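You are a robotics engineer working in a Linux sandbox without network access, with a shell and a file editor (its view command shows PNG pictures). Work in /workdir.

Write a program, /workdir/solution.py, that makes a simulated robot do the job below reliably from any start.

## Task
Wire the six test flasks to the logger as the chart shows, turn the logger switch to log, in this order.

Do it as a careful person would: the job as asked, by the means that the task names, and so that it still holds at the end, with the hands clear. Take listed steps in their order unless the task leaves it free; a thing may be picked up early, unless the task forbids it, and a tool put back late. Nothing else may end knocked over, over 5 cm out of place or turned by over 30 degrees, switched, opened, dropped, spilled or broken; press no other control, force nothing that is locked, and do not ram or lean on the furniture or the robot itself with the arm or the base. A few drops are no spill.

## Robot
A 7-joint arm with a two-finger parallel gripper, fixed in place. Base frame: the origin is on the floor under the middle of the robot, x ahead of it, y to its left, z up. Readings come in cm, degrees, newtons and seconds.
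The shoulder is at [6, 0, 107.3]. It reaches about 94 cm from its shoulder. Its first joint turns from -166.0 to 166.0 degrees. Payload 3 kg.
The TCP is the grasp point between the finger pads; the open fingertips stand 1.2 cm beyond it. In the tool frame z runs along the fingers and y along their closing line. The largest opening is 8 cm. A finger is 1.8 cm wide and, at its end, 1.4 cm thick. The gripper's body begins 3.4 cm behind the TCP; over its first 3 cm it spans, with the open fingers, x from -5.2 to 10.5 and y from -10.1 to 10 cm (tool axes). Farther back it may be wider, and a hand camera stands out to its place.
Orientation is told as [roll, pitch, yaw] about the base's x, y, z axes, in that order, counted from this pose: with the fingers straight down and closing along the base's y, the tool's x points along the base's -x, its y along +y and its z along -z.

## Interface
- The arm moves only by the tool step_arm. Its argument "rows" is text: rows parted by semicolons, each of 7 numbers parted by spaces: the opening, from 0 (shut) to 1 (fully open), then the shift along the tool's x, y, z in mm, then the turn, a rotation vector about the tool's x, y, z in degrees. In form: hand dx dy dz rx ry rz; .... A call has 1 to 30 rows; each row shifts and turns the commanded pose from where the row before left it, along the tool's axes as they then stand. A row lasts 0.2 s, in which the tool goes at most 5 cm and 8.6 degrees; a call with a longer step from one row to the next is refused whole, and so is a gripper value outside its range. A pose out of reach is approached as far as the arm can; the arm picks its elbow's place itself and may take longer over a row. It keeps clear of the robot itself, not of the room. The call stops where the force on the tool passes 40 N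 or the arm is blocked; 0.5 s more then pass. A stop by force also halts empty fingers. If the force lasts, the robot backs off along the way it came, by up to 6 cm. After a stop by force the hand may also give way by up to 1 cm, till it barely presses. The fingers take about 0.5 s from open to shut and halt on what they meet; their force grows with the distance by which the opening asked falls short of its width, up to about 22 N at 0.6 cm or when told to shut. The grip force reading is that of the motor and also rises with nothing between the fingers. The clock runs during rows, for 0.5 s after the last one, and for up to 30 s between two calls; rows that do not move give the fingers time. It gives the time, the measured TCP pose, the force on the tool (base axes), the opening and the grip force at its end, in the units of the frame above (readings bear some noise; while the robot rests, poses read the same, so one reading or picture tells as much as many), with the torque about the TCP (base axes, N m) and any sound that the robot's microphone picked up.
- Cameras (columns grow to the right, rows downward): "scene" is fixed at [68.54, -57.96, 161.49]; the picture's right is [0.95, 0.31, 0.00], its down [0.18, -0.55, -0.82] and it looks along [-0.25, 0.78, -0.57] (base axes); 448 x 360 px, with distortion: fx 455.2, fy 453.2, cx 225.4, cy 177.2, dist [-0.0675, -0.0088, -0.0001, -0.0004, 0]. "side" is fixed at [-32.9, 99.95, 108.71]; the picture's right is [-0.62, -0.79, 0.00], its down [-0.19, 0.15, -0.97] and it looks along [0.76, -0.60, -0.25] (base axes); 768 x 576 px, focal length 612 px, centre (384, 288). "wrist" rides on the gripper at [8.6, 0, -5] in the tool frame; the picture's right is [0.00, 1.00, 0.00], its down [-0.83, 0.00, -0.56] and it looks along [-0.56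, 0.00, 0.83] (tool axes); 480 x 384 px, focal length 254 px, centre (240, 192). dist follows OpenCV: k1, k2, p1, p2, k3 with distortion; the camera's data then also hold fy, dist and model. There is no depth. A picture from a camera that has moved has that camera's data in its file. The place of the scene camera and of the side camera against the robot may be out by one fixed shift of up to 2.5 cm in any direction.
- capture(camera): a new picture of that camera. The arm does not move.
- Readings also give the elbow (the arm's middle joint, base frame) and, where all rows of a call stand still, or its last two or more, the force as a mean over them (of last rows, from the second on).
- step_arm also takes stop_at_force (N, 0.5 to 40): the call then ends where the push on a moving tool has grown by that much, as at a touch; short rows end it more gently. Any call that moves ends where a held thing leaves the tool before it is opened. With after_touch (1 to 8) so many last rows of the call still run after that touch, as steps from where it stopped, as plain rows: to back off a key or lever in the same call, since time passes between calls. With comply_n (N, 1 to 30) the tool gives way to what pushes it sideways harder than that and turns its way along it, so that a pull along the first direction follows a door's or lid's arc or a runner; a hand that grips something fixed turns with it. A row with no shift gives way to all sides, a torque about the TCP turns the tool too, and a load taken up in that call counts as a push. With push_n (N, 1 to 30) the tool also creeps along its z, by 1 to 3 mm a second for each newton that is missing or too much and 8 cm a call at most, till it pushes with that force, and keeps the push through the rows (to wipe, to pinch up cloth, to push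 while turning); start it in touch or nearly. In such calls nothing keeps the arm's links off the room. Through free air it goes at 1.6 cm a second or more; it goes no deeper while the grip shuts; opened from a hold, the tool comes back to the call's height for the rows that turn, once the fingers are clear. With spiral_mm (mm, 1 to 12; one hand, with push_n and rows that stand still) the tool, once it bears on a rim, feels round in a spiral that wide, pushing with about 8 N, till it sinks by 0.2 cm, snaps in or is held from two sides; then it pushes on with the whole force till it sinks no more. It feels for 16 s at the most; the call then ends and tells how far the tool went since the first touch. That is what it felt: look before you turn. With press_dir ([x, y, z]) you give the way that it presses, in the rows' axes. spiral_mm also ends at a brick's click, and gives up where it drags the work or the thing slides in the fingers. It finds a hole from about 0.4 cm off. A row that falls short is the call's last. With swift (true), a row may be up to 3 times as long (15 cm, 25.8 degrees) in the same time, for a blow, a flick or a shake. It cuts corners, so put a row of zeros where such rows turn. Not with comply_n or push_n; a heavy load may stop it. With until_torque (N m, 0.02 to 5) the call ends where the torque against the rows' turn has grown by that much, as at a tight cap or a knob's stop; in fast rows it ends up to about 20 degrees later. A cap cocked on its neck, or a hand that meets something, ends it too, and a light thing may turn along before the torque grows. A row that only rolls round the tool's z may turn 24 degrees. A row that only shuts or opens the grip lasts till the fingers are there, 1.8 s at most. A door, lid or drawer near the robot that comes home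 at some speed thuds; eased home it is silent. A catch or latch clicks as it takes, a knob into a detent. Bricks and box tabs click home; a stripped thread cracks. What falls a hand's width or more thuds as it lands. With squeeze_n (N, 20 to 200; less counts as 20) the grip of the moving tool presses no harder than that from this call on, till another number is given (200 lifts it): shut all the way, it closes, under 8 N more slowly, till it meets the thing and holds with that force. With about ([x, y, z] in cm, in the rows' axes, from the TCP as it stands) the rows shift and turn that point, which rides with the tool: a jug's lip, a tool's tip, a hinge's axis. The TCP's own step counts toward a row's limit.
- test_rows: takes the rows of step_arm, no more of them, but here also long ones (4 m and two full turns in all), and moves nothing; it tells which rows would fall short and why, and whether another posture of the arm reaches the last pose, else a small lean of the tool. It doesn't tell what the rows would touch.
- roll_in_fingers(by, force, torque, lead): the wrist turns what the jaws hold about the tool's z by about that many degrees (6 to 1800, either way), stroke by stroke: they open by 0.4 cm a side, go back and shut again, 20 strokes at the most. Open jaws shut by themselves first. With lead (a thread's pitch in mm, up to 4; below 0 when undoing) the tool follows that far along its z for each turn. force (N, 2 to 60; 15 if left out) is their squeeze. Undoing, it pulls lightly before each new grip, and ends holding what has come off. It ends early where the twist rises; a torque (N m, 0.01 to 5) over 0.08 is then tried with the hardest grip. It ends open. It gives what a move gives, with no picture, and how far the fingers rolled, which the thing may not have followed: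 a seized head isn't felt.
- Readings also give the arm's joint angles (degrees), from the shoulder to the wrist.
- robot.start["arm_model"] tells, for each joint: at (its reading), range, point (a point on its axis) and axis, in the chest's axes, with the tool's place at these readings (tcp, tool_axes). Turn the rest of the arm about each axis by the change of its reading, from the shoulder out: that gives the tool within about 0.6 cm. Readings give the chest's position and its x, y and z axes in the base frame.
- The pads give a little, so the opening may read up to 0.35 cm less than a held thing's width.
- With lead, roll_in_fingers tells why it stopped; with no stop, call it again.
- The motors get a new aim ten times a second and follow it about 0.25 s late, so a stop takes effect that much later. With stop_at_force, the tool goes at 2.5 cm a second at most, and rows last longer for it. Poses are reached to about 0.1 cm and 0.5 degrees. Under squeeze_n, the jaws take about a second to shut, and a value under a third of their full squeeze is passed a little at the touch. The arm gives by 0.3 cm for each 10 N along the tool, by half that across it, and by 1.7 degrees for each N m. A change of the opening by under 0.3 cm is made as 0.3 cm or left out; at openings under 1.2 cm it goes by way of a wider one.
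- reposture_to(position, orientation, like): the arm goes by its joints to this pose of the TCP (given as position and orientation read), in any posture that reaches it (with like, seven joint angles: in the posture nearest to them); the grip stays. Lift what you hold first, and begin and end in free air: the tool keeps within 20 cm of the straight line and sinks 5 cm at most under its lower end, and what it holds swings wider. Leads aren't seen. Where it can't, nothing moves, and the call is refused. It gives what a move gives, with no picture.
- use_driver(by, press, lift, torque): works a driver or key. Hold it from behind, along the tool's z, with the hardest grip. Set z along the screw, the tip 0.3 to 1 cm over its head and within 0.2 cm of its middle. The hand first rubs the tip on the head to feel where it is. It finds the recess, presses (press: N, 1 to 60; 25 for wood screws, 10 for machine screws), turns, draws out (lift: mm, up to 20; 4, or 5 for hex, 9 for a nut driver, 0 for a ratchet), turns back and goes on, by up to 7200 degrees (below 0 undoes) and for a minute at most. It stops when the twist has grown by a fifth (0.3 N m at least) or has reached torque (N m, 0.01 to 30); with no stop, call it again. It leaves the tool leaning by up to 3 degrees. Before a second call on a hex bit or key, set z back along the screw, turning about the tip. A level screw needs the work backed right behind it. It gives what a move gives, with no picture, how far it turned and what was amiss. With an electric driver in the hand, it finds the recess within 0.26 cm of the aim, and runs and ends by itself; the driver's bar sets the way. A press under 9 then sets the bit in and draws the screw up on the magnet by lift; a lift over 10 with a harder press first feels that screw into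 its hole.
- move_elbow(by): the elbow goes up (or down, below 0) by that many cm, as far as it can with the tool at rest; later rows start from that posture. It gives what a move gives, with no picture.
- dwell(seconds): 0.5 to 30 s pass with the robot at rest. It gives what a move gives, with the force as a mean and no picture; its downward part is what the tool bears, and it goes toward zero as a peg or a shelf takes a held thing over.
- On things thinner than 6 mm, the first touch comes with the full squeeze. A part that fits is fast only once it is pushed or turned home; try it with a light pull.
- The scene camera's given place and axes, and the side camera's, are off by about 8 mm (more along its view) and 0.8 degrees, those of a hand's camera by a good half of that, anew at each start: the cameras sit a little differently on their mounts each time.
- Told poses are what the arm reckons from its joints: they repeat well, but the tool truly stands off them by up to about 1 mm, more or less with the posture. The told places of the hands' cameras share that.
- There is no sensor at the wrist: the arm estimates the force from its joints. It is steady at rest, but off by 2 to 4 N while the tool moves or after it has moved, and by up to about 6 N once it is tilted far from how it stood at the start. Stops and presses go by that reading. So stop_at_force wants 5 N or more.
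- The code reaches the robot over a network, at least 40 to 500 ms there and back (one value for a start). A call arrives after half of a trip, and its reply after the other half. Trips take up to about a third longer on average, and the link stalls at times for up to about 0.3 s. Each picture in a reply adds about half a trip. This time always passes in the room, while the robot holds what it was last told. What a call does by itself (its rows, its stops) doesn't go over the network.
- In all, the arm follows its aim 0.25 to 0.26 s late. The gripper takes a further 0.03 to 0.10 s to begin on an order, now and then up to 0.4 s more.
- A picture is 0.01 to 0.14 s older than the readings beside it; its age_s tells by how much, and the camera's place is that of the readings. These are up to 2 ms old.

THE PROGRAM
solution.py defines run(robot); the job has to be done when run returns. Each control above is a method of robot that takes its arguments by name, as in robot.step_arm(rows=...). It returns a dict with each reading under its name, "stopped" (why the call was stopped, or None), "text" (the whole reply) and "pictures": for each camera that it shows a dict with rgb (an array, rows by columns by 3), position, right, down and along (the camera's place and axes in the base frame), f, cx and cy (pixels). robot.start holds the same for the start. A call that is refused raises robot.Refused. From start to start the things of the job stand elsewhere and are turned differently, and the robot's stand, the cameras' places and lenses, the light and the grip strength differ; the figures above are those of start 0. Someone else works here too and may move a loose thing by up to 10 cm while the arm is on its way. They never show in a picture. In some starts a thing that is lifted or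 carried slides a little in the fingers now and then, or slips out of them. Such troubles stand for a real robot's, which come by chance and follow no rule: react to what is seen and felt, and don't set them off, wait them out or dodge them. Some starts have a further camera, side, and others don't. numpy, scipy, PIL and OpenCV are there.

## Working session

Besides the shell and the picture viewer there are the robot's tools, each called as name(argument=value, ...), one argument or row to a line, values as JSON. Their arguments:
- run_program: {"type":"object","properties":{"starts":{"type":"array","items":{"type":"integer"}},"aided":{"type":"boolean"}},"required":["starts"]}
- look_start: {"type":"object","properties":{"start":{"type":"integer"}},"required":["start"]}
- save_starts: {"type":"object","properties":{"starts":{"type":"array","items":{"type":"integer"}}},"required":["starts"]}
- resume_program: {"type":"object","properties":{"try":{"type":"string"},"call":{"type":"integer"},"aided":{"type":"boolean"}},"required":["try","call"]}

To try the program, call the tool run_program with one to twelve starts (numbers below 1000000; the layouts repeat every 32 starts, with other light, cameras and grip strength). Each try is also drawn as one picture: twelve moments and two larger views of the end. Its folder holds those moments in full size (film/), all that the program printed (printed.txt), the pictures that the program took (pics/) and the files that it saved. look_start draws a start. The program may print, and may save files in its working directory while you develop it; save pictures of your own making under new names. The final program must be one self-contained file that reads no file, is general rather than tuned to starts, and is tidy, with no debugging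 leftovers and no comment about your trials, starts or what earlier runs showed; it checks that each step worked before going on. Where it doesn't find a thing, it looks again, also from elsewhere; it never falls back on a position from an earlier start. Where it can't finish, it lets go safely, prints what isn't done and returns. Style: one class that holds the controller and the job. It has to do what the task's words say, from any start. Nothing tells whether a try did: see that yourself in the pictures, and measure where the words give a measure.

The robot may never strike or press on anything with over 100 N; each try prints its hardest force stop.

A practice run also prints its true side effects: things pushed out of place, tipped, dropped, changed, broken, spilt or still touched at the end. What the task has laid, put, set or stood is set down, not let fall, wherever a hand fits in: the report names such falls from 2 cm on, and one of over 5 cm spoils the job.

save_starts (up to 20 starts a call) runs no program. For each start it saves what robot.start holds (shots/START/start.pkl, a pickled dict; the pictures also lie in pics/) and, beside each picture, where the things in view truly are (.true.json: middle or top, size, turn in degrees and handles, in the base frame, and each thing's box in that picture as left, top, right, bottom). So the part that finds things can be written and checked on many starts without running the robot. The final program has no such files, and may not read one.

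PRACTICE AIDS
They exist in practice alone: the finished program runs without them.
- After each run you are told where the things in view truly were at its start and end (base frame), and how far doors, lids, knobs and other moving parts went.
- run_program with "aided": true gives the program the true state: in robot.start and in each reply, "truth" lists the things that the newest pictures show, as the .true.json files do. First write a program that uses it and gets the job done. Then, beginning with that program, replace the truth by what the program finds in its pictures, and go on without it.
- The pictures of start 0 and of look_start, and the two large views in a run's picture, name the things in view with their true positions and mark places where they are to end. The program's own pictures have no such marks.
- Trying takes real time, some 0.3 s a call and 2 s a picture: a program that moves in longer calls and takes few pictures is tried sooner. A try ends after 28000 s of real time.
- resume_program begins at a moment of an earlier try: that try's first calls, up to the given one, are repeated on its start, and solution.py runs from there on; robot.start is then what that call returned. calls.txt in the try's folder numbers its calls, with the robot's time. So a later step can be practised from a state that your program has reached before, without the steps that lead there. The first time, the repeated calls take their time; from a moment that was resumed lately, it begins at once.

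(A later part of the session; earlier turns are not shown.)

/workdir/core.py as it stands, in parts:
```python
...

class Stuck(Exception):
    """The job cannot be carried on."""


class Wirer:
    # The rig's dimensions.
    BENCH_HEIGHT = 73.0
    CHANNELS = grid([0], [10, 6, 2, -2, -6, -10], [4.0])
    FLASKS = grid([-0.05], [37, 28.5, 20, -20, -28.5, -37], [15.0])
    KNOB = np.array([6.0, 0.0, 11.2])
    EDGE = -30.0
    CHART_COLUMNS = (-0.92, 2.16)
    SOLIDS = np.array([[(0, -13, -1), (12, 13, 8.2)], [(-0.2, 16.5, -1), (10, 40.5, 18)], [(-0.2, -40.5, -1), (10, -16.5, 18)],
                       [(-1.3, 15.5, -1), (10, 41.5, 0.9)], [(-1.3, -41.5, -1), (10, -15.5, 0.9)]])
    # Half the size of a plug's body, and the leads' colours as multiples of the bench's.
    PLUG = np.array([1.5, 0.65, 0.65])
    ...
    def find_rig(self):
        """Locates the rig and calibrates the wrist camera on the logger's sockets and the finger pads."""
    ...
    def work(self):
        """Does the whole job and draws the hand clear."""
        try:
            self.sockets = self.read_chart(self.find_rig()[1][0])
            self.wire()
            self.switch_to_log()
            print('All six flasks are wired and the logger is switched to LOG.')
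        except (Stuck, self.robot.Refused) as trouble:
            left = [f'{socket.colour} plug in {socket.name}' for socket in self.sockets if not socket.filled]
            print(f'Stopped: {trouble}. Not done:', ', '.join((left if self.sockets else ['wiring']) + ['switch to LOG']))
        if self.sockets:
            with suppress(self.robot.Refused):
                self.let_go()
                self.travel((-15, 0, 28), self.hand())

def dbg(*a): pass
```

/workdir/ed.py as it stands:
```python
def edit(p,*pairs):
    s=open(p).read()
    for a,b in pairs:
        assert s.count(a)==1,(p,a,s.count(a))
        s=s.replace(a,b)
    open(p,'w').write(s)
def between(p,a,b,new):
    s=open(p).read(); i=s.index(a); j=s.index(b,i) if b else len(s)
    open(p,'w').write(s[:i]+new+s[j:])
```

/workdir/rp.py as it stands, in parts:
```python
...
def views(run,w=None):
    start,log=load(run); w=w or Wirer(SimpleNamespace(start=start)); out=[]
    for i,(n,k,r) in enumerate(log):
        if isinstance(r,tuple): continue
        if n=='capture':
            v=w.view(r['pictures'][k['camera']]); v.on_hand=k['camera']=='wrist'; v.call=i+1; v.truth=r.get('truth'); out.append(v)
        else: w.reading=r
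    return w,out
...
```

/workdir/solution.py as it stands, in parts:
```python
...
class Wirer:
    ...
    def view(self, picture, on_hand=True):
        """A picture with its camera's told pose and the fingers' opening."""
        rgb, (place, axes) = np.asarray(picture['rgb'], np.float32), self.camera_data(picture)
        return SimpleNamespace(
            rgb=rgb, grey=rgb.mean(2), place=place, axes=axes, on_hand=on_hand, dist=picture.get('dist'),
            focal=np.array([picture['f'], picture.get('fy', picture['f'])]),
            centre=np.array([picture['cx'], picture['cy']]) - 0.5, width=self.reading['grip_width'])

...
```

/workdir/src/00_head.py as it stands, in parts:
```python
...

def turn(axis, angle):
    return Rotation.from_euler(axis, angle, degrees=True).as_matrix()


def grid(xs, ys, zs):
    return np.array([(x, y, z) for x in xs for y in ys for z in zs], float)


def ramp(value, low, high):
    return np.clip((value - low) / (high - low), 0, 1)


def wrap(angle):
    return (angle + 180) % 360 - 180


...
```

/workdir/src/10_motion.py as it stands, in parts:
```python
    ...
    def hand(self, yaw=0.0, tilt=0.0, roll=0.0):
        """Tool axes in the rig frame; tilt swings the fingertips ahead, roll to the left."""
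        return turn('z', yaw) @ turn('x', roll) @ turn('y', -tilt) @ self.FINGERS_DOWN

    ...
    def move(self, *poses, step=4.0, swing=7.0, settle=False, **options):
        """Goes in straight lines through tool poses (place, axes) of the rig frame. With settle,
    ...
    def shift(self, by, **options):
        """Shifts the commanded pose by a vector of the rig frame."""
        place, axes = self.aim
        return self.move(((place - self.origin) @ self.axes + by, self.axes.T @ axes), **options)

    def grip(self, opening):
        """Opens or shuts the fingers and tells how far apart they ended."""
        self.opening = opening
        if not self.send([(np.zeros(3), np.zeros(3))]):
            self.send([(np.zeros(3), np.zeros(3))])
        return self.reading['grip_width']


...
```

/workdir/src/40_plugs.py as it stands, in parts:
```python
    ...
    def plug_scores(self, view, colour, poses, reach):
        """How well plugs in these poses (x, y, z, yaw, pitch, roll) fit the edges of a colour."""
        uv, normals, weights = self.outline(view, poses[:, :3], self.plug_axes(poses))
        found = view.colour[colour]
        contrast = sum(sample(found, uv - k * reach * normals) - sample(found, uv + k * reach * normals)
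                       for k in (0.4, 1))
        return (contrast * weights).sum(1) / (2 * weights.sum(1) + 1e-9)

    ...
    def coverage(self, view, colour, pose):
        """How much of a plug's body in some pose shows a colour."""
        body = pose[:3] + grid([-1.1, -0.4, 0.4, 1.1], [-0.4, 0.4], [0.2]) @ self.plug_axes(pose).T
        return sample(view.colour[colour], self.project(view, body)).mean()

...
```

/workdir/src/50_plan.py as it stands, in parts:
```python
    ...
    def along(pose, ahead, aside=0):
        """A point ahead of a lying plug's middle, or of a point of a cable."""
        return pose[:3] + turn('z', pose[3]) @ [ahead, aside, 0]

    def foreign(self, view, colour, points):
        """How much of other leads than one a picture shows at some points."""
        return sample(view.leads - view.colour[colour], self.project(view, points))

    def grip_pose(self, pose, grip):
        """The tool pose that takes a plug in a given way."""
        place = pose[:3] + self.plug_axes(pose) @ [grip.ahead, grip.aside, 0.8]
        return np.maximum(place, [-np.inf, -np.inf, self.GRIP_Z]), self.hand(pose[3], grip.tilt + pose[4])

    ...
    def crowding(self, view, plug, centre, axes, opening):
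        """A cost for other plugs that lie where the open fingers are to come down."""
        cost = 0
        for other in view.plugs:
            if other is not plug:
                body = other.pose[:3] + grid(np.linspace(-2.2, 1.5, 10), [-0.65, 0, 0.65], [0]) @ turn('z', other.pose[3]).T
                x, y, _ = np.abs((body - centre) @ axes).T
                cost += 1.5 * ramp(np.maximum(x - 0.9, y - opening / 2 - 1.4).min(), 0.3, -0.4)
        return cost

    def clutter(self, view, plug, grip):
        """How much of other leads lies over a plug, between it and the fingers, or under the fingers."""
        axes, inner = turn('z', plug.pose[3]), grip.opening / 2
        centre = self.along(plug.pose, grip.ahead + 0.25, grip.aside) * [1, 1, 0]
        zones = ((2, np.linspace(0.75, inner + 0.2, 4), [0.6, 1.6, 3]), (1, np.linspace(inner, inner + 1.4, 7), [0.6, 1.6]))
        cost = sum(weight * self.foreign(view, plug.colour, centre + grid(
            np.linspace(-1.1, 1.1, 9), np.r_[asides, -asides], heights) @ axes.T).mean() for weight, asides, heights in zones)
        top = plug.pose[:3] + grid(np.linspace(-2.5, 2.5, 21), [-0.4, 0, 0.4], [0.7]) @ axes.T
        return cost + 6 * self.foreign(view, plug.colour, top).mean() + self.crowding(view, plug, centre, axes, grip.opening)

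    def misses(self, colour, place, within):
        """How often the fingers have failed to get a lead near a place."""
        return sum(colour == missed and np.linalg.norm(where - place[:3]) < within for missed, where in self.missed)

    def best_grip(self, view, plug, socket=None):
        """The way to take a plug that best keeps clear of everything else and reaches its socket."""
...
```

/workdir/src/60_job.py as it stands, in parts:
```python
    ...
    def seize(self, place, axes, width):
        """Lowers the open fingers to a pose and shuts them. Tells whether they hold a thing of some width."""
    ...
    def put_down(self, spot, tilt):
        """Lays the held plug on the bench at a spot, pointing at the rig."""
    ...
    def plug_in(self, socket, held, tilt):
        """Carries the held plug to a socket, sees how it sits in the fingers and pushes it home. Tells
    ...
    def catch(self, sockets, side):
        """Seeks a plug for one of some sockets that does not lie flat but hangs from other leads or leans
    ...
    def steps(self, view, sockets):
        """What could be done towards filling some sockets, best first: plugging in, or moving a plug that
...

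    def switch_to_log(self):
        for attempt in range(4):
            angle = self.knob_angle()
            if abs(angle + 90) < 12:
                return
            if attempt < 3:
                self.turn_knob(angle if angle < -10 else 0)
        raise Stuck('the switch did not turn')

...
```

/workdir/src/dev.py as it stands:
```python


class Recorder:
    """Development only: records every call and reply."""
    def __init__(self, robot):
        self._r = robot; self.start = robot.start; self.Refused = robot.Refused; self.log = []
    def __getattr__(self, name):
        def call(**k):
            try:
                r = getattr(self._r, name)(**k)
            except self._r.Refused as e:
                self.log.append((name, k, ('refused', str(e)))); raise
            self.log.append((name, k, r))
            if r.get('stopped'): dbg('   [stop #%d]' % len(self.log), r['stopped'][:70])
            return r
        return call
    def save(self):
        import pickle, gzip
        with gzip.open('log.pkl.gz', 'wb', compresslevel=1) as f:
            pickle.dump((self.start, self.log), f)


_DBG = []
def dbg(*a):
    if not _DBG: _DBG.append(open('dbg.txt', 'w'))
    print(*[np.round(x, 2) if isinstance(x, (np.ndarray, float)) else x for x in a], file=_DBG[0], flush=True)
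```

```bash
cd /workdir; printf '\n\ndef run(robot):\n    Wirer(robot).work()\n' > src/main_final.py; cat src/30_rig.py src/35_chart.py
```

```text
    # ---------------------------------------------------------------- finding the rig

    def set_rig(self, pose):
        self.origin, self.axes = np.array(pose[:3], float), turn('z', pose[3])

    def rig_pose(self):
        return np.r_[self.origin, np.degrees(np.arctan2(self.axes[1, 0], self.axes[0, 0]))]

    def guess_rig(self, views):
        """The rig's pose, to a few cm: where its blue, light, dark and wooden parts fit best."""
        flasks, corners = self.FLASKS[:, 1], [-41, -33, -24, -16, 16, 24, 33, 41]
        parts = [(0, 2.0, np.r_[grid([-2.5], range(-40, 41, 5), [0]), grid([-1.2], range(-10, 11, 5), [0])]),
                 (0, 1.0, grid([-12, -20], range(-40, 41, 10), [0])),
                 (0, 0.5, grid([1, 6], [-44, 44], [0])),
                 (1, 2.0, np.r_[grid([1.5, 10.5], [-11.5, -6, 0, 6, 11.5], [8.2]),
                                grid([0], [-11.5, -4, 4, 11.5], [1.5])]),
                 (1, 1.0, grid([3], flasks, [8.5])),
                 (2, 2.0, np.r_[grid([1.2, 3.5], flasks, [17]), grid([2], flasks, [14])]),
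                 (2, 0.4, grid([6], [0], [9.5])),
                 (3, 1.0, grid([-0.8], corners, [0.8]))]
        points = np.vstack([p for _, _, p in parts])
        kinds = np.concatenate([[kind] * len(p) for kind, _, p in parts])
        weights = np.concatenate([[weight / len(p)] * len(p) for _, weight, p in parts])

        def materials(view, blur):
            log = np.log(view.rgb + 4)
            cold, level = log[..., 2] - log[..., 0], log.mean(2) - np.median(log.mean(2))
            return cv2.GaussianBlur(np.dstack([
                ramp(cold, 0.05, 0.2) * ramp(level, -1, -0.7),
                ramp(level, 0.1, 0.4) * ramp(np.abs(cold + 0.1), 0.45, 0.3),
                ramp(level, -0.25, -0.55) * ramp(np.abs(cold), 0.5, 0.35),
                ramp(cold, -0.4, -0.6)]), (0, 0), blur)

        def score(poses, maps):
            cos, sin = np.cos(np.radians(poses[:, 3:])), np.sin(np.radians(poses[:, 3:]))
            placed = poses[:, None, :3] + np.stack([cos * points[:, 0] - sin * points[:, 1],
                                                    sin * points[:, 0] + cos * points[:, 1],
                                                    0 * cos + points[:, 2]], -1)
            total = 0
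            for view, found in zip(views, maps):
                uv = self.project(view, (placed - self.origin) @ self.axes)
                seen = self.inside(view, uv)
                pixel = np.rint(uv * seen[..., None]).astype(int)
                total = total + ((found[pixel[..., 1], pixel[..., 0], kinds] - 0.4) * seen) @ weights
            return total

        ahead, aside, yaw = grid(np.arange(45, 96, 2.5), np.arange(-35, 36, 2.5), np.arange(-90, 91, 4)).T
        cos, sin = np.cos(np.radians(yaw)), np.sin(np.radians(yaw))
        poses = np.c_[ahead * cos - aside * sin, ahead * sin + aside * cos, 0 * yaw + self.BENCH_HEIGHT, yaw]
        maps = [materials(view, 3) for view in views]
        scores = np.concatenate([score(part, maps) for part in np.array_split(poses, 12)])
        poses = poses[np.argsort(-scores)[:30]]
        maps, random = [materials(view, 1.2) for view in views], np.random.default_rng(0)
        for spread in (1.5, 1, 0.7, 0.5, 0.3):
            near = np.repeat(poses, 30, 0) + random.normal(size=(900, 4)) * spread * [1, 1, 0, 1.5]
            poses = np.vstack([poses, near])
            poses = poses[np.argsort(-score(poses, maps))[:30]]
        return poses[:10].mean(0)

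    @staticmethod
    def dot_map(view, radius):
        """How much darker each spot of this radius is than all of its surroundings."""
        smooth = cv2.GaussianBlur(view.grey, (0, 0), max(0.35 * radius, 0.5))
        reach = 1.7 * radius + 1.2
        rows, columns = np.mgrid[-int(reach) - 1:int(reach) + 2, -int(reach) - 1:int(reach) + 2]
        around = cv2.erode(smooth, (np.abs(np.hypot(rows, columns) - reach) < 0.6).astype(np.uint8))
        return (around - smooth) / (around + 8)

    @staticmethod
    def dot_centre(view, uv, radius):
        """The middle of a dark spot to a fraction of a pixel."""
        reach = int(1.6 * radius + 2)
        rows, columns = np.mgrid[-reach:reach + 1, -reach:reach + 1]
        offsets = np.dstack([columns, rows]).astype(float)
        for _ in range(4):
            patch = sample(view.grey, uv + offsets)
            dark = np.maximum(0.5 * (np.percentile(patch, 60) + patch.min()) + 2 - patch, 0)
            dark *= np.hypot(rows, columns) < 1.5 * radius + 1
            uv = uv + np.tensordot(dark, offsets, 2) / max(dark.sum(), 1e-6)
        return uv

    def find_channels(self, view, slack):
        """Pixel places of the logger's six sockets, sought within slack cm of where they are believed to be."""
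        radius = 0.25 * self.pixels_per_cm(view, self.CHANNELS.mean(0))
        dots = self.dot_map(view, radius)
        rows, columns = np.nonzero((dots > 0.06) & (dots >= cv2.dilate(dots, np.ones((5, 5), np.uint8))))
        uv, strength = np.c_[columns, rows].astype(float), dots[rows, columns]
        places = self.on_plane(view, uv, 2, self.CHANNELS[0, 2])
        ends = [np.flatnonzero(np.linalg.norm(places - end, axis=1) < slack) for end in self.CHANNELS[[0, -1]]]
        best, best_score = None, 0
        for first in ends[0]:
            for last in ends[1]:
                if abs(np.linalg.norm(places[first] - places[last]) - 20) > 2:
                    continue
                gaps = np.linalg.norm(np.linspace(places[first], places[last], 6)[:, None] - places, axis=2)
                chosen = gaps.argmin(1)
                score = np.sum(strength[chosen] * ramp(gaps.min(1), 0.6, 0.1))
                if gaps.min(1).max() < 0.4 and score > best_score:
                    best, best_score = chosen, score
        return None if best is None else np.array([self.dot_centre(view, uv[k], radius) for k in best])

    def pad_edges(self, view):
        """Points on the edges between the dark pads and the light fingers, in the rig frame, each
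        with a point just beside it on the light side."""
        points = []
        for side in (-1, 1):
            points += [(0.84, side * (view.width / 2 + 0.795), z) for z in np.linspace(-0.4, 0.7, 12)]
            points += [(x, side * (view.width / 2 + 0.675), -0.55) for x in np.linspace(-0.65, 0.65, 12)]
        points = np.array(points)
        ways = np.tile(np.repeat([[0, 0, 0.1], [0.1, 0, 0]], 12, 0), (2, 1))
        place, axes = self.tool_of(view)
        points, ways = place + points @ axes.T, ways @ axes.T
        along = self.project(view, points + ways) - self.project(view, points)
        normals = along[:, ::-1] * [1, -1] / np.linalg.norm(along, axis=1, keepdims=True)
        return points, normals * (np.sign(normals[:, 0]) * np.repeat([-1, 1], 24))[:, None]

    def find_pads(self, view):
        """Where the pads' edges lie in a picture: pixel places and the edges' normals."""
        points, normals = self.pad_edges(view)
        log = cv2.GaussianBlur(np.log(view.grey + 8), (0, 0), 0.8)
        best = np.zeros(3)
        for steps in (np.arange(-1.3, 1.31, 0.1), np.arange(-0.1, 0.11, 0.025)):
            shifts = best + grid(steps, steps, steps)
            uv = self.project(view, points + shifts[:, None])
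            contrast = np.minimum(sample(log, uv + 2 * normals) - sample(log, uv - 2 * normals), 0.7)
            best = shifts[contrast.sum(1).argmax()]
        uv, across = self.project(view, points + best), np.arange(-4, 4.1, 0.25)
        slope = np.gradient(sample(view.grey, uv[:, None] + across[:, None] * normals[:, None]), axis=1)
        slope = np.maximum(slope - 0.3 * slope.max(1, keepdims=True), 0) + 1e-9
        return uv + normals * (slope @ across / slope.sum(1))[:, None], normals

    def adjust(self, sightings, pads):
        """Fits the rig's pose and the wrist camera's mounting error to all that was seen."""
        def misfit(values):
            self.set_rig(values[:4])
            self.mount = values[4:]
            parts = [(self.project(view, self.CHANNELS) - uv).ravel() for view, uv in sightings]
            for view, (uv, normals) in pads:
                parts.append(((self.project(view, self.pad_edges(view)[0]) - uv) * normals).sum(1))
            return np.concatenate(parts + [self.mount * 0.4, [0.1 * (values[2] - self.BENCH_HEIGHT)]])

        fit = least_squares(misfit, np.r_[self.rig_pose(), self.mount], loss='soft_l1', f_scale=0.5)
        return np.sqrt(np.mean(misfit(fit.x) ** 2))

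    def find_rig(self):
        """Locates the rig and calibrates the wrist camera on the logger's sockets and the finger pads."""
        views = [self.view(self.robot.start['pictures'][name], name == 'wrist') for name in ('scene', 'wrist')]
        stations = [((-12, 0, 22), 0, 20), ((-8, 0, 13), 0, 18), ((-9, 6, 17), -20, 8),
                    ((-9, -6, 17), 20, 8), ((-6, 0, 21), 0, 8)]
        self.grip(8)
        for attempt in range(4):
            self.set_rig(self.guess_rig(views))
            sightings, pads = [], []
            for place, yaw, tilt in stations:
                back = [-2 * attempt, 3 * (attempt % 2), attempt] if not sightings else np.zeros(3)
                self.move((np.add(place, back), self.hand(yaw, tilt)))
                if not sightings:
                    self.straighten(np.add(place, back), self.hand(yaw, tilt))
                view = self.look()
                uv = self.find_channels(view, 2 if sightings else 8)
                if uv is not None:
                    sightings.append((view, uv))
                    if len(pads) < 3:
                        pads.append((view, self.find_pads(view)))
                    error = self.adjust(sightings, pads)
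                elif not sightings:
                    break
            if len(sightings) >= 3 and error < 1:
                return sightings
            self.mount = np.zeros(6)
            self.move(((-25, 10 * (-1) ** attempt, 38), self.hand()))
            views = [self.look('scene'), self.look()]
        raise Stuck('the logger was not found')


    # ---------------------------------------------------------------- reading the chart

    @staticmethod
    def glyph(patch):
        """The largest dark mark that lies whole in a patch, cut out and brought to one size."""
        dark = np.percentile(patch, 70, axis=1, keepdims=True) - patch
        dark = np.clip(dark / (dark.max() + 1e-6), 0, 1)
        for level in (0.4, 0.55, 0.7):
            labels, _ = ndimage.label(dark > level)
            sizes = np.bincount(labels.ravel())
            sizes[np.r_[0, labels[0], labels[-1], labels[:, 0], labels[:, -1]]] = 0
            if sizes.max() > 80:
                box = ndimage.find_objects(labels)[sizes.argmax() - 1]
                mark = cv2.GaussianBlur(cv2.resize(dark[box], (15, 20), interpolation=cv2.INTER_AREA), (0, 0), 0.8)
                return (mark - mark.mean()).ravel() / (mark.std() * 300 ** 0.5 + 1e-9)
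        return np.zeros(300)

    def label(self, view, socket, light):
        """The glyph that is printed above a socket."""
        ups, sides = np.mgrid[3.2:0.4:-0.05, 1.6:-1.6:-0.05]
        patch = sample(view.grey, self.project(view, socket + np.dstack([0 * ups, sides, ups])))
        return self.glyph(-patch if light else patch)

    def swatches(self, view):
        """The chart's coloured bars by name: each one's middle and its length along the row, in pixels."""
        rgb = cv2.GaussianBlur(view.rgb, (0, 0), 0.7)
        ink = rgb / (cv2.morphologyEx(rgb, cv2.MORPH_CLOSE, np.ones((25, 5))) + 1)
        labels, _ = ndimage.label(ndimage.binary_opening(np.ptp(ink, axis=2) > 0.2, np.ones((5, 5))))
        bars = []
        for k in 1 + np.flatnonzero(np.bincount(labels.ravel())[1:] > 250):
            pixels = np.argwhere(labels == k)[:, ::-1]
            spreads, ways = np.linalg.eigh(np.cov(pixels.T))
            width, length = np.sqrt(12 * spreads)
            if 4 < length / width < 10 and len(pixels) > 0.9 * width * length and abs(ways[0, 1]) > 0.9:
                bars.append((pixels.mean(0), -length * ways[:, 1] * np.sign(ways[0, 1]), np.median(ink[labels == k], 0)))
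        names = [name for name in self.COLOURS if name != 'white']
        if len(bars) < len(names):
            return {}
        seen = np.array([colour for _, _, colour in bars])
        known = np.array([self.COLOURS[name] for name in names]) / self.COLOURS['white']
        likeness = (known / np.linalg.norm(known, axis=1)[:, None]) @ (seen / np.linalg.norm(seen, axis=1)[:, None]).T
        return {names[i]: bars[k][:2] for i, k in zip(*linear_sum_assignment(-likeness))}

    def match_rows(self, view, letters, digits):
        """Reads the chart in one picture. Gives each colour's flask and channel, or None if unsure."""
        bars = self.swatches(view)
        if not bars:
            return None
        middles = np.array(sorted((middle for middle, _ in bars.values()), key=lambda middle: middle[1]))
        gaps = np.linalg.norm(np.diff(middles, axis=0), axis=1)
        up, widest = np.median(np.diff(middles, axis=0), 0), gaps.argmax()
        blanks = [middles[0] - up, middles[-1] + up] if gaps.max() < 1.5 * gaps.min() else [middles[widest:widest + 2].mean(0)]
        ups, sides = np.mgrid[0.75:-0.75:-0.025, -0.5:0.5:0.01]
        for blank in blanks:
            rows = {**bars, 'white': (blank, np.mean([way for _, way in bars.values()], 0))}
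            orders = []
            for labels, column in ((letters, self.CHART_COLUMNS[0]), (digits, self.CHART_COLUMNS[1])):
                marks = [self.glyph(sample(view.grey, middle + (column + sides[..., None]) * way + ups[..., None] * up))
                         for middle, way in rows.values()]
                likeness = np.array(marks) @ np.array(labels).T
                order = linear_sum_assignment(-likeness)[1]
                if np.sum((likeness.argmax(1) == order) & (likeness.max(1) > 0.6)) >= 5:
                    orders.append(order)
            if len(orders) == 2:
                return {name: (flask, channel) for name, flask, channel in zip(rows, *orders)}
        return None

    def read_chart(self, logger_view):
        """Lists the twelve sockets, each with the colour of its lead. The chart's letters and digits
        are matched with those on the flasks and on the logger."""
        digits = [self.label(logger_view, socket, False) for socket in self.CHANNELS]
        for attempt in range(3):
            letters = []
            for rack in (self.FLASKS[:3], self.FLASKS[3:]):
                self.move(((-8 - attempt, rack[1, 1], 23 + attempt), self.hand(0, 25)), settle=True)
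                view = self.look()
                letters += [self.label(view, socket, True) for socket in rack]
            for place, tilt in (((-2, 0, 42), 26), ((-6, -5, 38), 34), ((0, 5, 46), 22)):
                self.move((np.add(place, [-attempt, 0, attempt]), self.hand(0, tilt)), settle=True)
                rows = self.match_rows(self.look(), letters, digits)
                dbg('chart', len(self.robot.log), rows and ' '.join('%s%d%d' % (c[0], f, k) for c, (f, k) in rows.items()))
                if rows:
                    return [SimpleNamespace(colour=colour, name=name, place=place, filled=False, tries=0)
                            for colour, (flask, channel) in rows.items()
                            for name, place in ((f'channel {channel + 1}', self.CHANNELS[channel]),
                                                (f'flask {"ABCDEF"[flask]}', self.FLASKS[flask]))]
            self.move(((-9 - attempt, 0, 24), self.hand(0, 10)), ((-9 - attempt, 0, 15), self.hand(0, 22)), settle=True)
            logger_view = self.look()
            digits = [self.label(logger_view, socket, False) for socket in self.CHANNELS]
            self.shift([0, 0, 9])
        raise Stuck('the chart could not be read')
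```

```bash
cd /workdir; python3 - <<'E'
from ed import *
import glob
edit('src/00_head.py',('''class Stuck(Exception):
    """The job cannot be carried on."""


class Wirer:
''','''class Wirer:
    """Finds the rig, reads its chart, plugs in the leads and turns the switch."""

'''))
edit('src/30_rig.py',('''        """Locates the rig and calibrates the wrist camera on the logger's sockets and the finger pads."""''','''        """Locates the rig and calibrates the wrist camera on the logger's sockets and the finger pads. Gives a
        close picture of the logger's front."""'''),('                return sightings\n','                return sightings[1][0]\n'))
edit('src/60_job.py',('self.find_rig()[1][0]','self.find_rig()'))
for f in glob.glob('src/[0-9]*.py'):
    s=open(f).read().replace('Stuck','RuntimeError'); open(f,'w').write(s)
E
cat > build.sh <<'E'
#!/bin/bash
# build.sh main  -> solution.py
cd /workdir
if [ "$1" = final ]; then cat src/[0-9]*.py src/main_final.py | grep -v -E '^\s*dbg\(|# dev$' | python3 -c "
import re,sys
sys.stdout.write(re.sub(r'\n\n\n+(    \S)', r'\n\n\1', sys.stdin.read()))" > solution.py
else cat src/[0-9]*.py src/dev.py src/main_$1.py > solution.py; fi
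(cat src/[0-9]*.py; echo; echo 'def dbg(*a): pass') > core.py
python3 -m py_compile solution.py
E
./build.sh final; wc solution.py; awk 'length>120{print FILENAME":"NR": "length": "$0}' solution.py; python3 -m pyflakes solution.py 2>&1 | head; python3 - <<'E'
import re
s=open('/workdir/solution.py').read()
for n in set(re.findall(r'def (\w+)',s))|set(re.findall(r'^    ([A-Z_]+) =',s,re.M))|set(re.findall(r'self\.(\w+) =',s)):
    if len(re.findall(r'\b'+n+r'\b',s))<2: print('unused',n)
import ast
t=ast.parse(s)
for f in ast.walk(t):
    if isinstance(f,ast.FunctionDef):
        st={n.id for n in ast.walk(f) if isinstance(n,ast.Name) and isinstance(n.ctx,ast.Store)}|{a.arg for a in f.args.args}
        ld={n.id for n in ast.walk(f) if isinstance(n,ast.Name) and isinstance(n.ctx,ast.Load)}
        u=st-ld-{'_','self'}
        if u: print(f.name,u)
        if not ast.get_docstring(f): print('nodoc',f.name)
E
```

```text
 1284  8739 73865 solution.py
solution.py:54: 127:     SOLIDS = np.array([[(0, -13, -1), (12, 13, 8.2)], [(-0.2, 16.5, -1), (10, 40.5, 18)], [(-0.2, -40.5, -1), (10, -16.5, 18)],
solution.py:135: 121:         points = (place + (self.HAND[:, None] - grid([0], [0], np.arange(retreat + 1))).reshape(-1, 3) @ axes.T)[:, None]
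solution.py:468: 121:                 bars.append((pixels.mean(0), -length * ways[:, 1] * np.sign(ways[0, 1]), np.median(ink[labels == k], 0)))
solution.py:485: 127:         blanks = [middles[0] - up, middles[-1] + up] if gaps.max() < 1.5 * gaps.min() else [middles[widest:widest + 2].mean(0)]
solution.py:591: 123:             scores = np.mean([self.plug_scores(view, colour, poses, max(0.45 * shrink * scale, 1.8)) for view in views], 0)
solution.py:597: 128:         on_rig = np.all((points[..., None, :] > self.SOLIDS[:, 0] - 0.2) & (points[..., None, :] < self.SOLIDS[:, 1] + 0.2), -1)
solution.py:666: 122:         return (reach < 1) & (along < 1.7) & (np.abs(np.abs(aside) - view.width / 2 - 0.55 - flare / 2) < 1.1 + flare / 2)
solution.py:702: 121:         for shrink, count, reach in ((2, 6000, 2.5), (0.5, 2400, 1.8), (0.25, 1200, 1.2), (0.1, 400, 1), (0.04, 300, 1)):
solution.py:704: 121:             poses = np.vstack([poses, tried + random.uniform(-1, 1, tried.shape) * spread * shrink * [1, 1, 1, 0, 1, 0]])
solution.py:722: 123:             points = paths[parents, -1] + 0.5 * np.c_[np.cos(np.radians(headings)), np.sin(np.radians(headings)), 0 * bend]
solution.py:727: 122:             distinct = np.unique(np.rint(np.c_[points[:, :2] / 0.15, headings / 12][order]), axis=0, return_index=True)[1]
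solution.py:782: 124:                 body = other.pose[:3] + grid(np.linspace(-2.2, 1.5, 10), [-0.65, 0, 0.65], [0]) @ turn('z', other.pose[3]).T
solution.py:791: 124:         zones = ((2, np.linspace(0.75, inner + 0.2, 4), [0.6, 1.6, 3]), (1, np.linspace(inner, inner + 1.4, 7), [0.6, 1.6]))
solution.py:793: 126:             np.linspace(-1.1, 1.1, 9), np.r_[asides, -asides], heights) @ axes.T).mean() for weight, asides, heights in zones)
solution.py:795: 125:         return cost + 6 * self.foreign(view, plug.colour, top).mean() + self.crowding(view, plug, centre, axes, grip.opening)
solution.py:952: 121:         if self.move((place - 15 * axes[:, 2], axes)) and self.move((place - 5 * axes[:, 2], axes), step=2, settle=True):
solution.py:972: 131:             pose = np.r_[self.along(pose, np.clip(ahead, -0.3, 0.3), aside), pose[3] + wrap(close.pose[3] - pose[3]) / 2, pose[4:]]
solution.py:973: 123:         if view and self.coverage(view, plug.colour, pose) > 0.4 and self.seize(*self.grip_pose(pose, grip), self.GRIPPED):
solution.py:1041: 127:         way = np.array([here[:2], [np.clip(out[0], self.EDGE, here[0]), out[1]], [min(end + 5, -15), spot[1]], [end, spot[1]]])
solution.py:1123: 121:             if not plug or (plug.pose[2] < 1.1 and abs(plug.pose[4]) < 12) or self.misses(plug.colour, plug.pose, 1) > 1:
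solution.py:1155: 124:             if any(step() for step in self.steps(views[-1], sockets)) or (len(views) < 3 and self.catch(sockets, place[1])):
solution.py:1167: 128:         if sleeve[best] > (0.3 if socket.colour == 'white' else 0.15) and self.coverage(view, socket.colour, poses[best]) > 0.5:
solution.py:1177: 136:         if self.move((place - 12 * axes[:, 2], axes), (place - 4 * axes[:, 2], axes), step=2) and self.seize(place, axes, self.GRIPPED):
solution.py:1178: 123:             if afresh and self.shift([-3, 0, 0], step=0.2) and self.move((place + [-15, 0, 1], self.hand(0, -18)), step=2):
solution.py:1276: 122:             print(f'Stopped: {trouble}. Not done:', ', '.join((left if self.sockets else ['wiring']) + ['switch to LOG']))
python3.13: No module named pyflakes
unused run
unused __init__
nodoc turn
nodoc grid
nodoc ramp
nodoc wrap
nodoc run
nodoc __init__
nodoc camera_data
nodoc look
nodoc project
nodoc pixels_per_cm
nodoc inside
nodoc set_rig
nodoc rig_pose
nodoc plug_axes
nodoc switch_to_log
nodoc materials
nodoc score
nodoc misfit
nodoc features
nodoc room
nodoc pose
nodoc pose
```

```bash
cd /workdir; python3 - <<'E'
from ed import *
edit('src/00_head.py',
('''    SOLIDS = np.array([[(0, -13, -1), (12, 13, 8.2)], [(-0.2, 16.5, -1), (10, 40.5, 18)], [(-0.2, -40.5, -1), (10, -16.5, 18)],
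''','''    # Opposite corners of the logger, of the two rows of flasks and of their base boards.
    SOLIDS = np.array([[(0, -13, -1), (12, 13, 8.2)],
                       [(-0.2, 16.5, -1), (10, 40.5, 18)], [(-0.2, -40.5, -1), (10, -16.5, 18)],
'''),
('''def turn(axis, angle):
''','''def turn(axis, angle):
    """The matrix of a rotation about x, y or z."""
'''),
('''def grid(xs, ys, zs):
''','''def grid(xs, ys, zs):
    """All points with these coordinates."""
'''),
('''def ramp(value, low, high):
''','''def ramp(value, low, high):
    """0 at low and 1 at high, level beyond them."""
'''),
('''def wrap(angle):
''','''def wrap(angle):
    """The same angle between -180 and 180."""
'''))
edit('src/10_motion.py',
('''        points = (place + (self.HAND[:, None] - grid([0], [0], np.arange(retreat + 1))).reshape(-1, 3) @ axes.T)[:, None]
''','''        swept = (self.HAND[:, None] - grid([0], [0], np.arange(retreat + 1))).reshape(-1, 3)
        points = (place + swept @ axes.T)[:, None]
'''))
edit('src/35_chart.py',
('''                bars.append((pixels.mean(0), -length * ways[:, 1] * np.sign(ways[0, 1]), np.median(ink[labels == k], 0)))
''','''                way = -length * ways[:, 1] * np.sign(ways[0, 1])
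                bars.append((pixels.mean(0), way, np.median(ink[labels == k], 0)))
'''),
('''        blanks = [middles[0] - up, middles[-1] + up] if gaps.max() < 1.5 * gaps.min() else [middles[widest:widest + 2].mean(0)]
''','''        even = gaps.max() < 1.5 * gaps.min()
        blanks = [middles[0] - up, middles[-1] + up] if even else [middles[widest:widest + 2].mean(0)]
'''),
('''        """Reads the chart in one picture. Gives each colour's flask and channel, or None if unsure."""''',
'''        """Reads the chart in one picture. Gives each colour's flask and channel, or None if unsure. The white
        lead's row is the one without a coloured bar."""'''))
edit('src/40_plugs.py',
('''            scores = np.mean([self.plug_scores(view, colour, poses, max(0.45 * shrink * scale, 1.8)) for view in views], 0)
''','''            reach = max(0.45 * shrink * scale, 1.8)
            scores = np.mean([self.plug_scores(view, colour, poses, reach) for view in views], 0)
'''),
('''        on_rig = np.all((points[..., None, :] > self.SOLIDS[:, 0] - 0.2) & (points[..., None, :] < self.SOLIDS[:, 1] + 0.2), -1)
''','''        each = points[..., None, :]
        on_rig = np.all((each > self.SOLIDS[:, 0] - 0.2) & (each < self.SOLIDS[:, 1] + 0.2), -1)
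'''),
('''        return (reach < 1) & (along < 1.7) & (np.abs(np.abs(aside) - view.width / 2 - 0.55 - flare / 2) < 1.1 + flare / 2)
''','''        off_finger = np.abs(np.abs(aside) - view.width / 2 - 0.55 - flare / 2)
        return (reach < 1) & (along < 1.7) & (off_finger < 1.1 + flare / 2)
'''))
edit('src/45_held.py',
('''        for shrink, count, reach in ((2, 6000, 2.5), (0.5, 2400, 1.8), (0.25, 1200, 1.2), (0.1, 400, 1), (0.04, 300, 1)):
''','''        rounds = ((2, 6000, 2.5), (0.5, 2400, 1.8), (0.25, 1200, 1.2), (0.1, 400, 1), (0.04, 300, 1))
        for shrink, count, reach in rounds:
'''),
('''            poses = np.vstack([poses, tried + random.uniform(-1, 1, tried.shape) * spread * shrink * [1, 1, 1, 0, 1, 0]])
''','''            tried += random.uniform(-1, 1, tried.shape) * spread * shrink * [1, 1, 1, 0, 1, 0]
            poses = np.vstack([poses, tried])
'''))
edit('src/47_cables.py',
('''            points = paths[parents, -1] + 0.5 * np.c_[np.cos(np.radians(headings)), np.sin(np.radians(headings)), 0 * bend]
''','''            angles = np.radians(headings)
            points = paths[parents, -1] + 0.5 * np.c_[np.cos(angles), np.sin(angles), 0 * angles]
'''),
('''            distinct = np.unique(np.rint(np.c_[points[:, :2] / 0.15, headings / 12][order]), axis=0, return_index=True)[1]
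''','''            cells = np.rint(np.c_[points[:, :2] / 0.15, headings / 12][order])
            distinct = np.unique(cells, axis=0, return_index=True)[1]
'''))
edit('src/50_plan.py',
('''        cost = 0
        for other in view.plugs:
            if other is not plug:
                body = other.pose[:3] + grid(np.linspace(-2.2, 1.5, 10), [-0.65, 0, 0.65], [0]) @ turn('z', other.pose[3]).T
''','''        cost, shape = 0, grid(np.linspace(-2.2, 1.5, 10), [-0.65, 0, 0.65], [0])
        for other in view.plugs:
            if other is not plug:
                body = other.pose[:3] + shape @ turn('z', other.pose[3]).T
'''),
('''        zones = ((2, np.linspace(0.75, inner + 0.2, 4), [0.6, 1.6, 3]), (1, np.linspace(inner, inner + 1.4, 7), [0.6, 1.6]))
        cost = sum(weight * self.foreign(view, plug.colour, centre + grid(
            np.linspace(-1.1, 1.1, 9), np.r_[asides, -asides], heights) @ axes.T).mean() for weight, asides, heights in zones)
        top = plug.pose[:3] + grid(np.linspace(-2.5, 2.5, 21), [-0.4, 0, 0.4], [0.7]) @ axes.T
        return cost + 6 * self.foreign(view, plug.colour, top).mean() + self.crowding(view, plug, centre, axes, grip.opening)
''','''        top = plug.pose[:3] + grid(np.linspace(-2.5, 2.5, 21), [-0.4, 0, 0.4], [0.7]) @ axes.T
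        cost = 6 * self.foreign(view, plug.colour, top).mean()
        for weight, asides, heights in ((2, np.linspace(0.75, inner + 0.2, 4), [0.6, 1.6, 3]),
                                        (1, np.linspace(inner, inner + 1.4, 7), [0.6, 1.6])):
            zone = centre + grid(np.linspace(-1.1, 1.1, 9), np.r_[asides, -asides], heights) @ axes.T
            cost += weight * self.foreign(view, plug.colour, zone).mean()
        return cost + self.crowding(view, plug, centre, axes, grip.opening)
'''))
edit('src/60_job.py',
('''        if self.move((place - 15 * axes[:, 2], axes)) and self.move((place - 5 * axes[:, 2], axes), step=2, settle=True):
''','''        high, low = ((place - back * axes[:, 2], axes) for back in (15, 5))
        if self.move(high) and self.move(low, step=2, settle=True):
'''),
('''            pose = np.r_[self.along(pose, np.clip(ahead, -0.3, 0.3), aside), pose[3] + wrap(close.pose[3] - pose[3]) / 2, pose[4:]]
        if view and self.coverage(view, plug.colour, pose) > 0.4 and self.seize(*self.grip_pose(pose, grip), self.GRIPPED):
''','''            yaw = pose[3] + wrap(close.pose[3] - pose[3]) / 2
            pose = np.r_[self.along(pose, np.clip(ahead, -0.3, 0.3), aside), yaw, pose[4:]]
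        still_there = view and self.coverage(view, plug.colour, pose) > 0.4
        if still_there and self.seize(*self.grip_pose(pose, grip), self.GRIPPED):
'''),
('''        way = np.array([here[:2], [np.clip(out[0], self.EDGE, here[0]), out[1]], [min(end + 5, -15), spot[1]], [end, spot[1]]])
''','''        way = np.array([here[:2], [np.clip(out[0], self.EDGE, here[0]), out[1]],
                        [min(end + 5, -15), spot[1]], [end, spot[1]]])
'''),
('''            if not plug or (plug.pose[2] < 1.1 and abs(plug.pose[4]) < 12) or self.misses(plug.colour, plug.pose, 1) > 1:
''','''            raised = plug and (plug.pose[2] >= 1.1 or abs(plug.pose[4]) >= 12)
            if not raised or self.misses(plug.colour, plug.pose, 1) > 1:
'''),
('''            if any(step() for step in self.steps(views[-1], sockets)) or (len(views) < 3 and self.catch(sockets, place[1])):
                return True
''','''            if any(step() for step in self.steps(views[-1], sockets)):
                return True
            if len(views) < 3 and self.catch(sockets, place[1]):
                return True
'''),
('''        if sleeve[best] > (0.3 if socket.colour == 'white' else 0.15) and self.coverage(view, socket.colour, poses[best]) > 0.5:
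            return outs[best]
        return None
''','''        clear = sleeve[best] > (0.3 if socket.colour == 'white' else 0.15)
        return outs[best] if clear and self.coverage(view, socket.colour, poses[best]) > 0.5 else None
'''),
('''        if self.move((place - 12 * axes[:, 2], axes), (place - 4 * axes[:, 2], axes), step=2) and self.seize(place, axes, self.GRIPPED):
            if afresh and self.shift([-3, 0, 0], step=0.2) and self.move((place + [-15, 0, 1], self.hand(0, -18)), step=2):
                if not self.plug_in(socket, (socket.place - [self.PLUG[0] + out, 0, 0] - place) @ axes * [1, 0, 1], 12):
                    self.put_down(np.r_[-14, socket.place[1]], 12)
                    return
''','''        if self.move((place - 12 * axes[:, 2], axes), step=2) and self.seize(place, axes, self.GRIPPED):
            if afresh and self.shift([-3, 0, 0], step=0.2):
                held = (socket.place - [self.PLUG[0] + out, 0, 0] - place) @ axes * [1, 0, 1]
                self.move((place + [-15, 0, 1], self.hand(0, -18)), step=2)
                if not self.plug_in(socket, held, 12):
                    self.put_down(np.r_[-14, socket.place[1]], 12)
                    return
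'''),
('''            print(f'Stopped: {trouble}. Not done:', ', '.join((left if self.sockets else ['wiring']) + ['switch to LOG']))
''','''            left = left if self.sockets else ['wiring']
            print(f'Stopped: {trouble}. Not done:', ', '.join(left + ['switch to LOG']))
'''),
('''    def switch_to_log(self):
''','''    def switch_to_log(self):
        """Turns the knob till its mark is seen to point at LOG."""
'''))
E
./build.sh final; awk 'length>120{print FILENAME":"NR": "length": "$0}' solution.py; ./build.sh job
```

```text
(no output)
```

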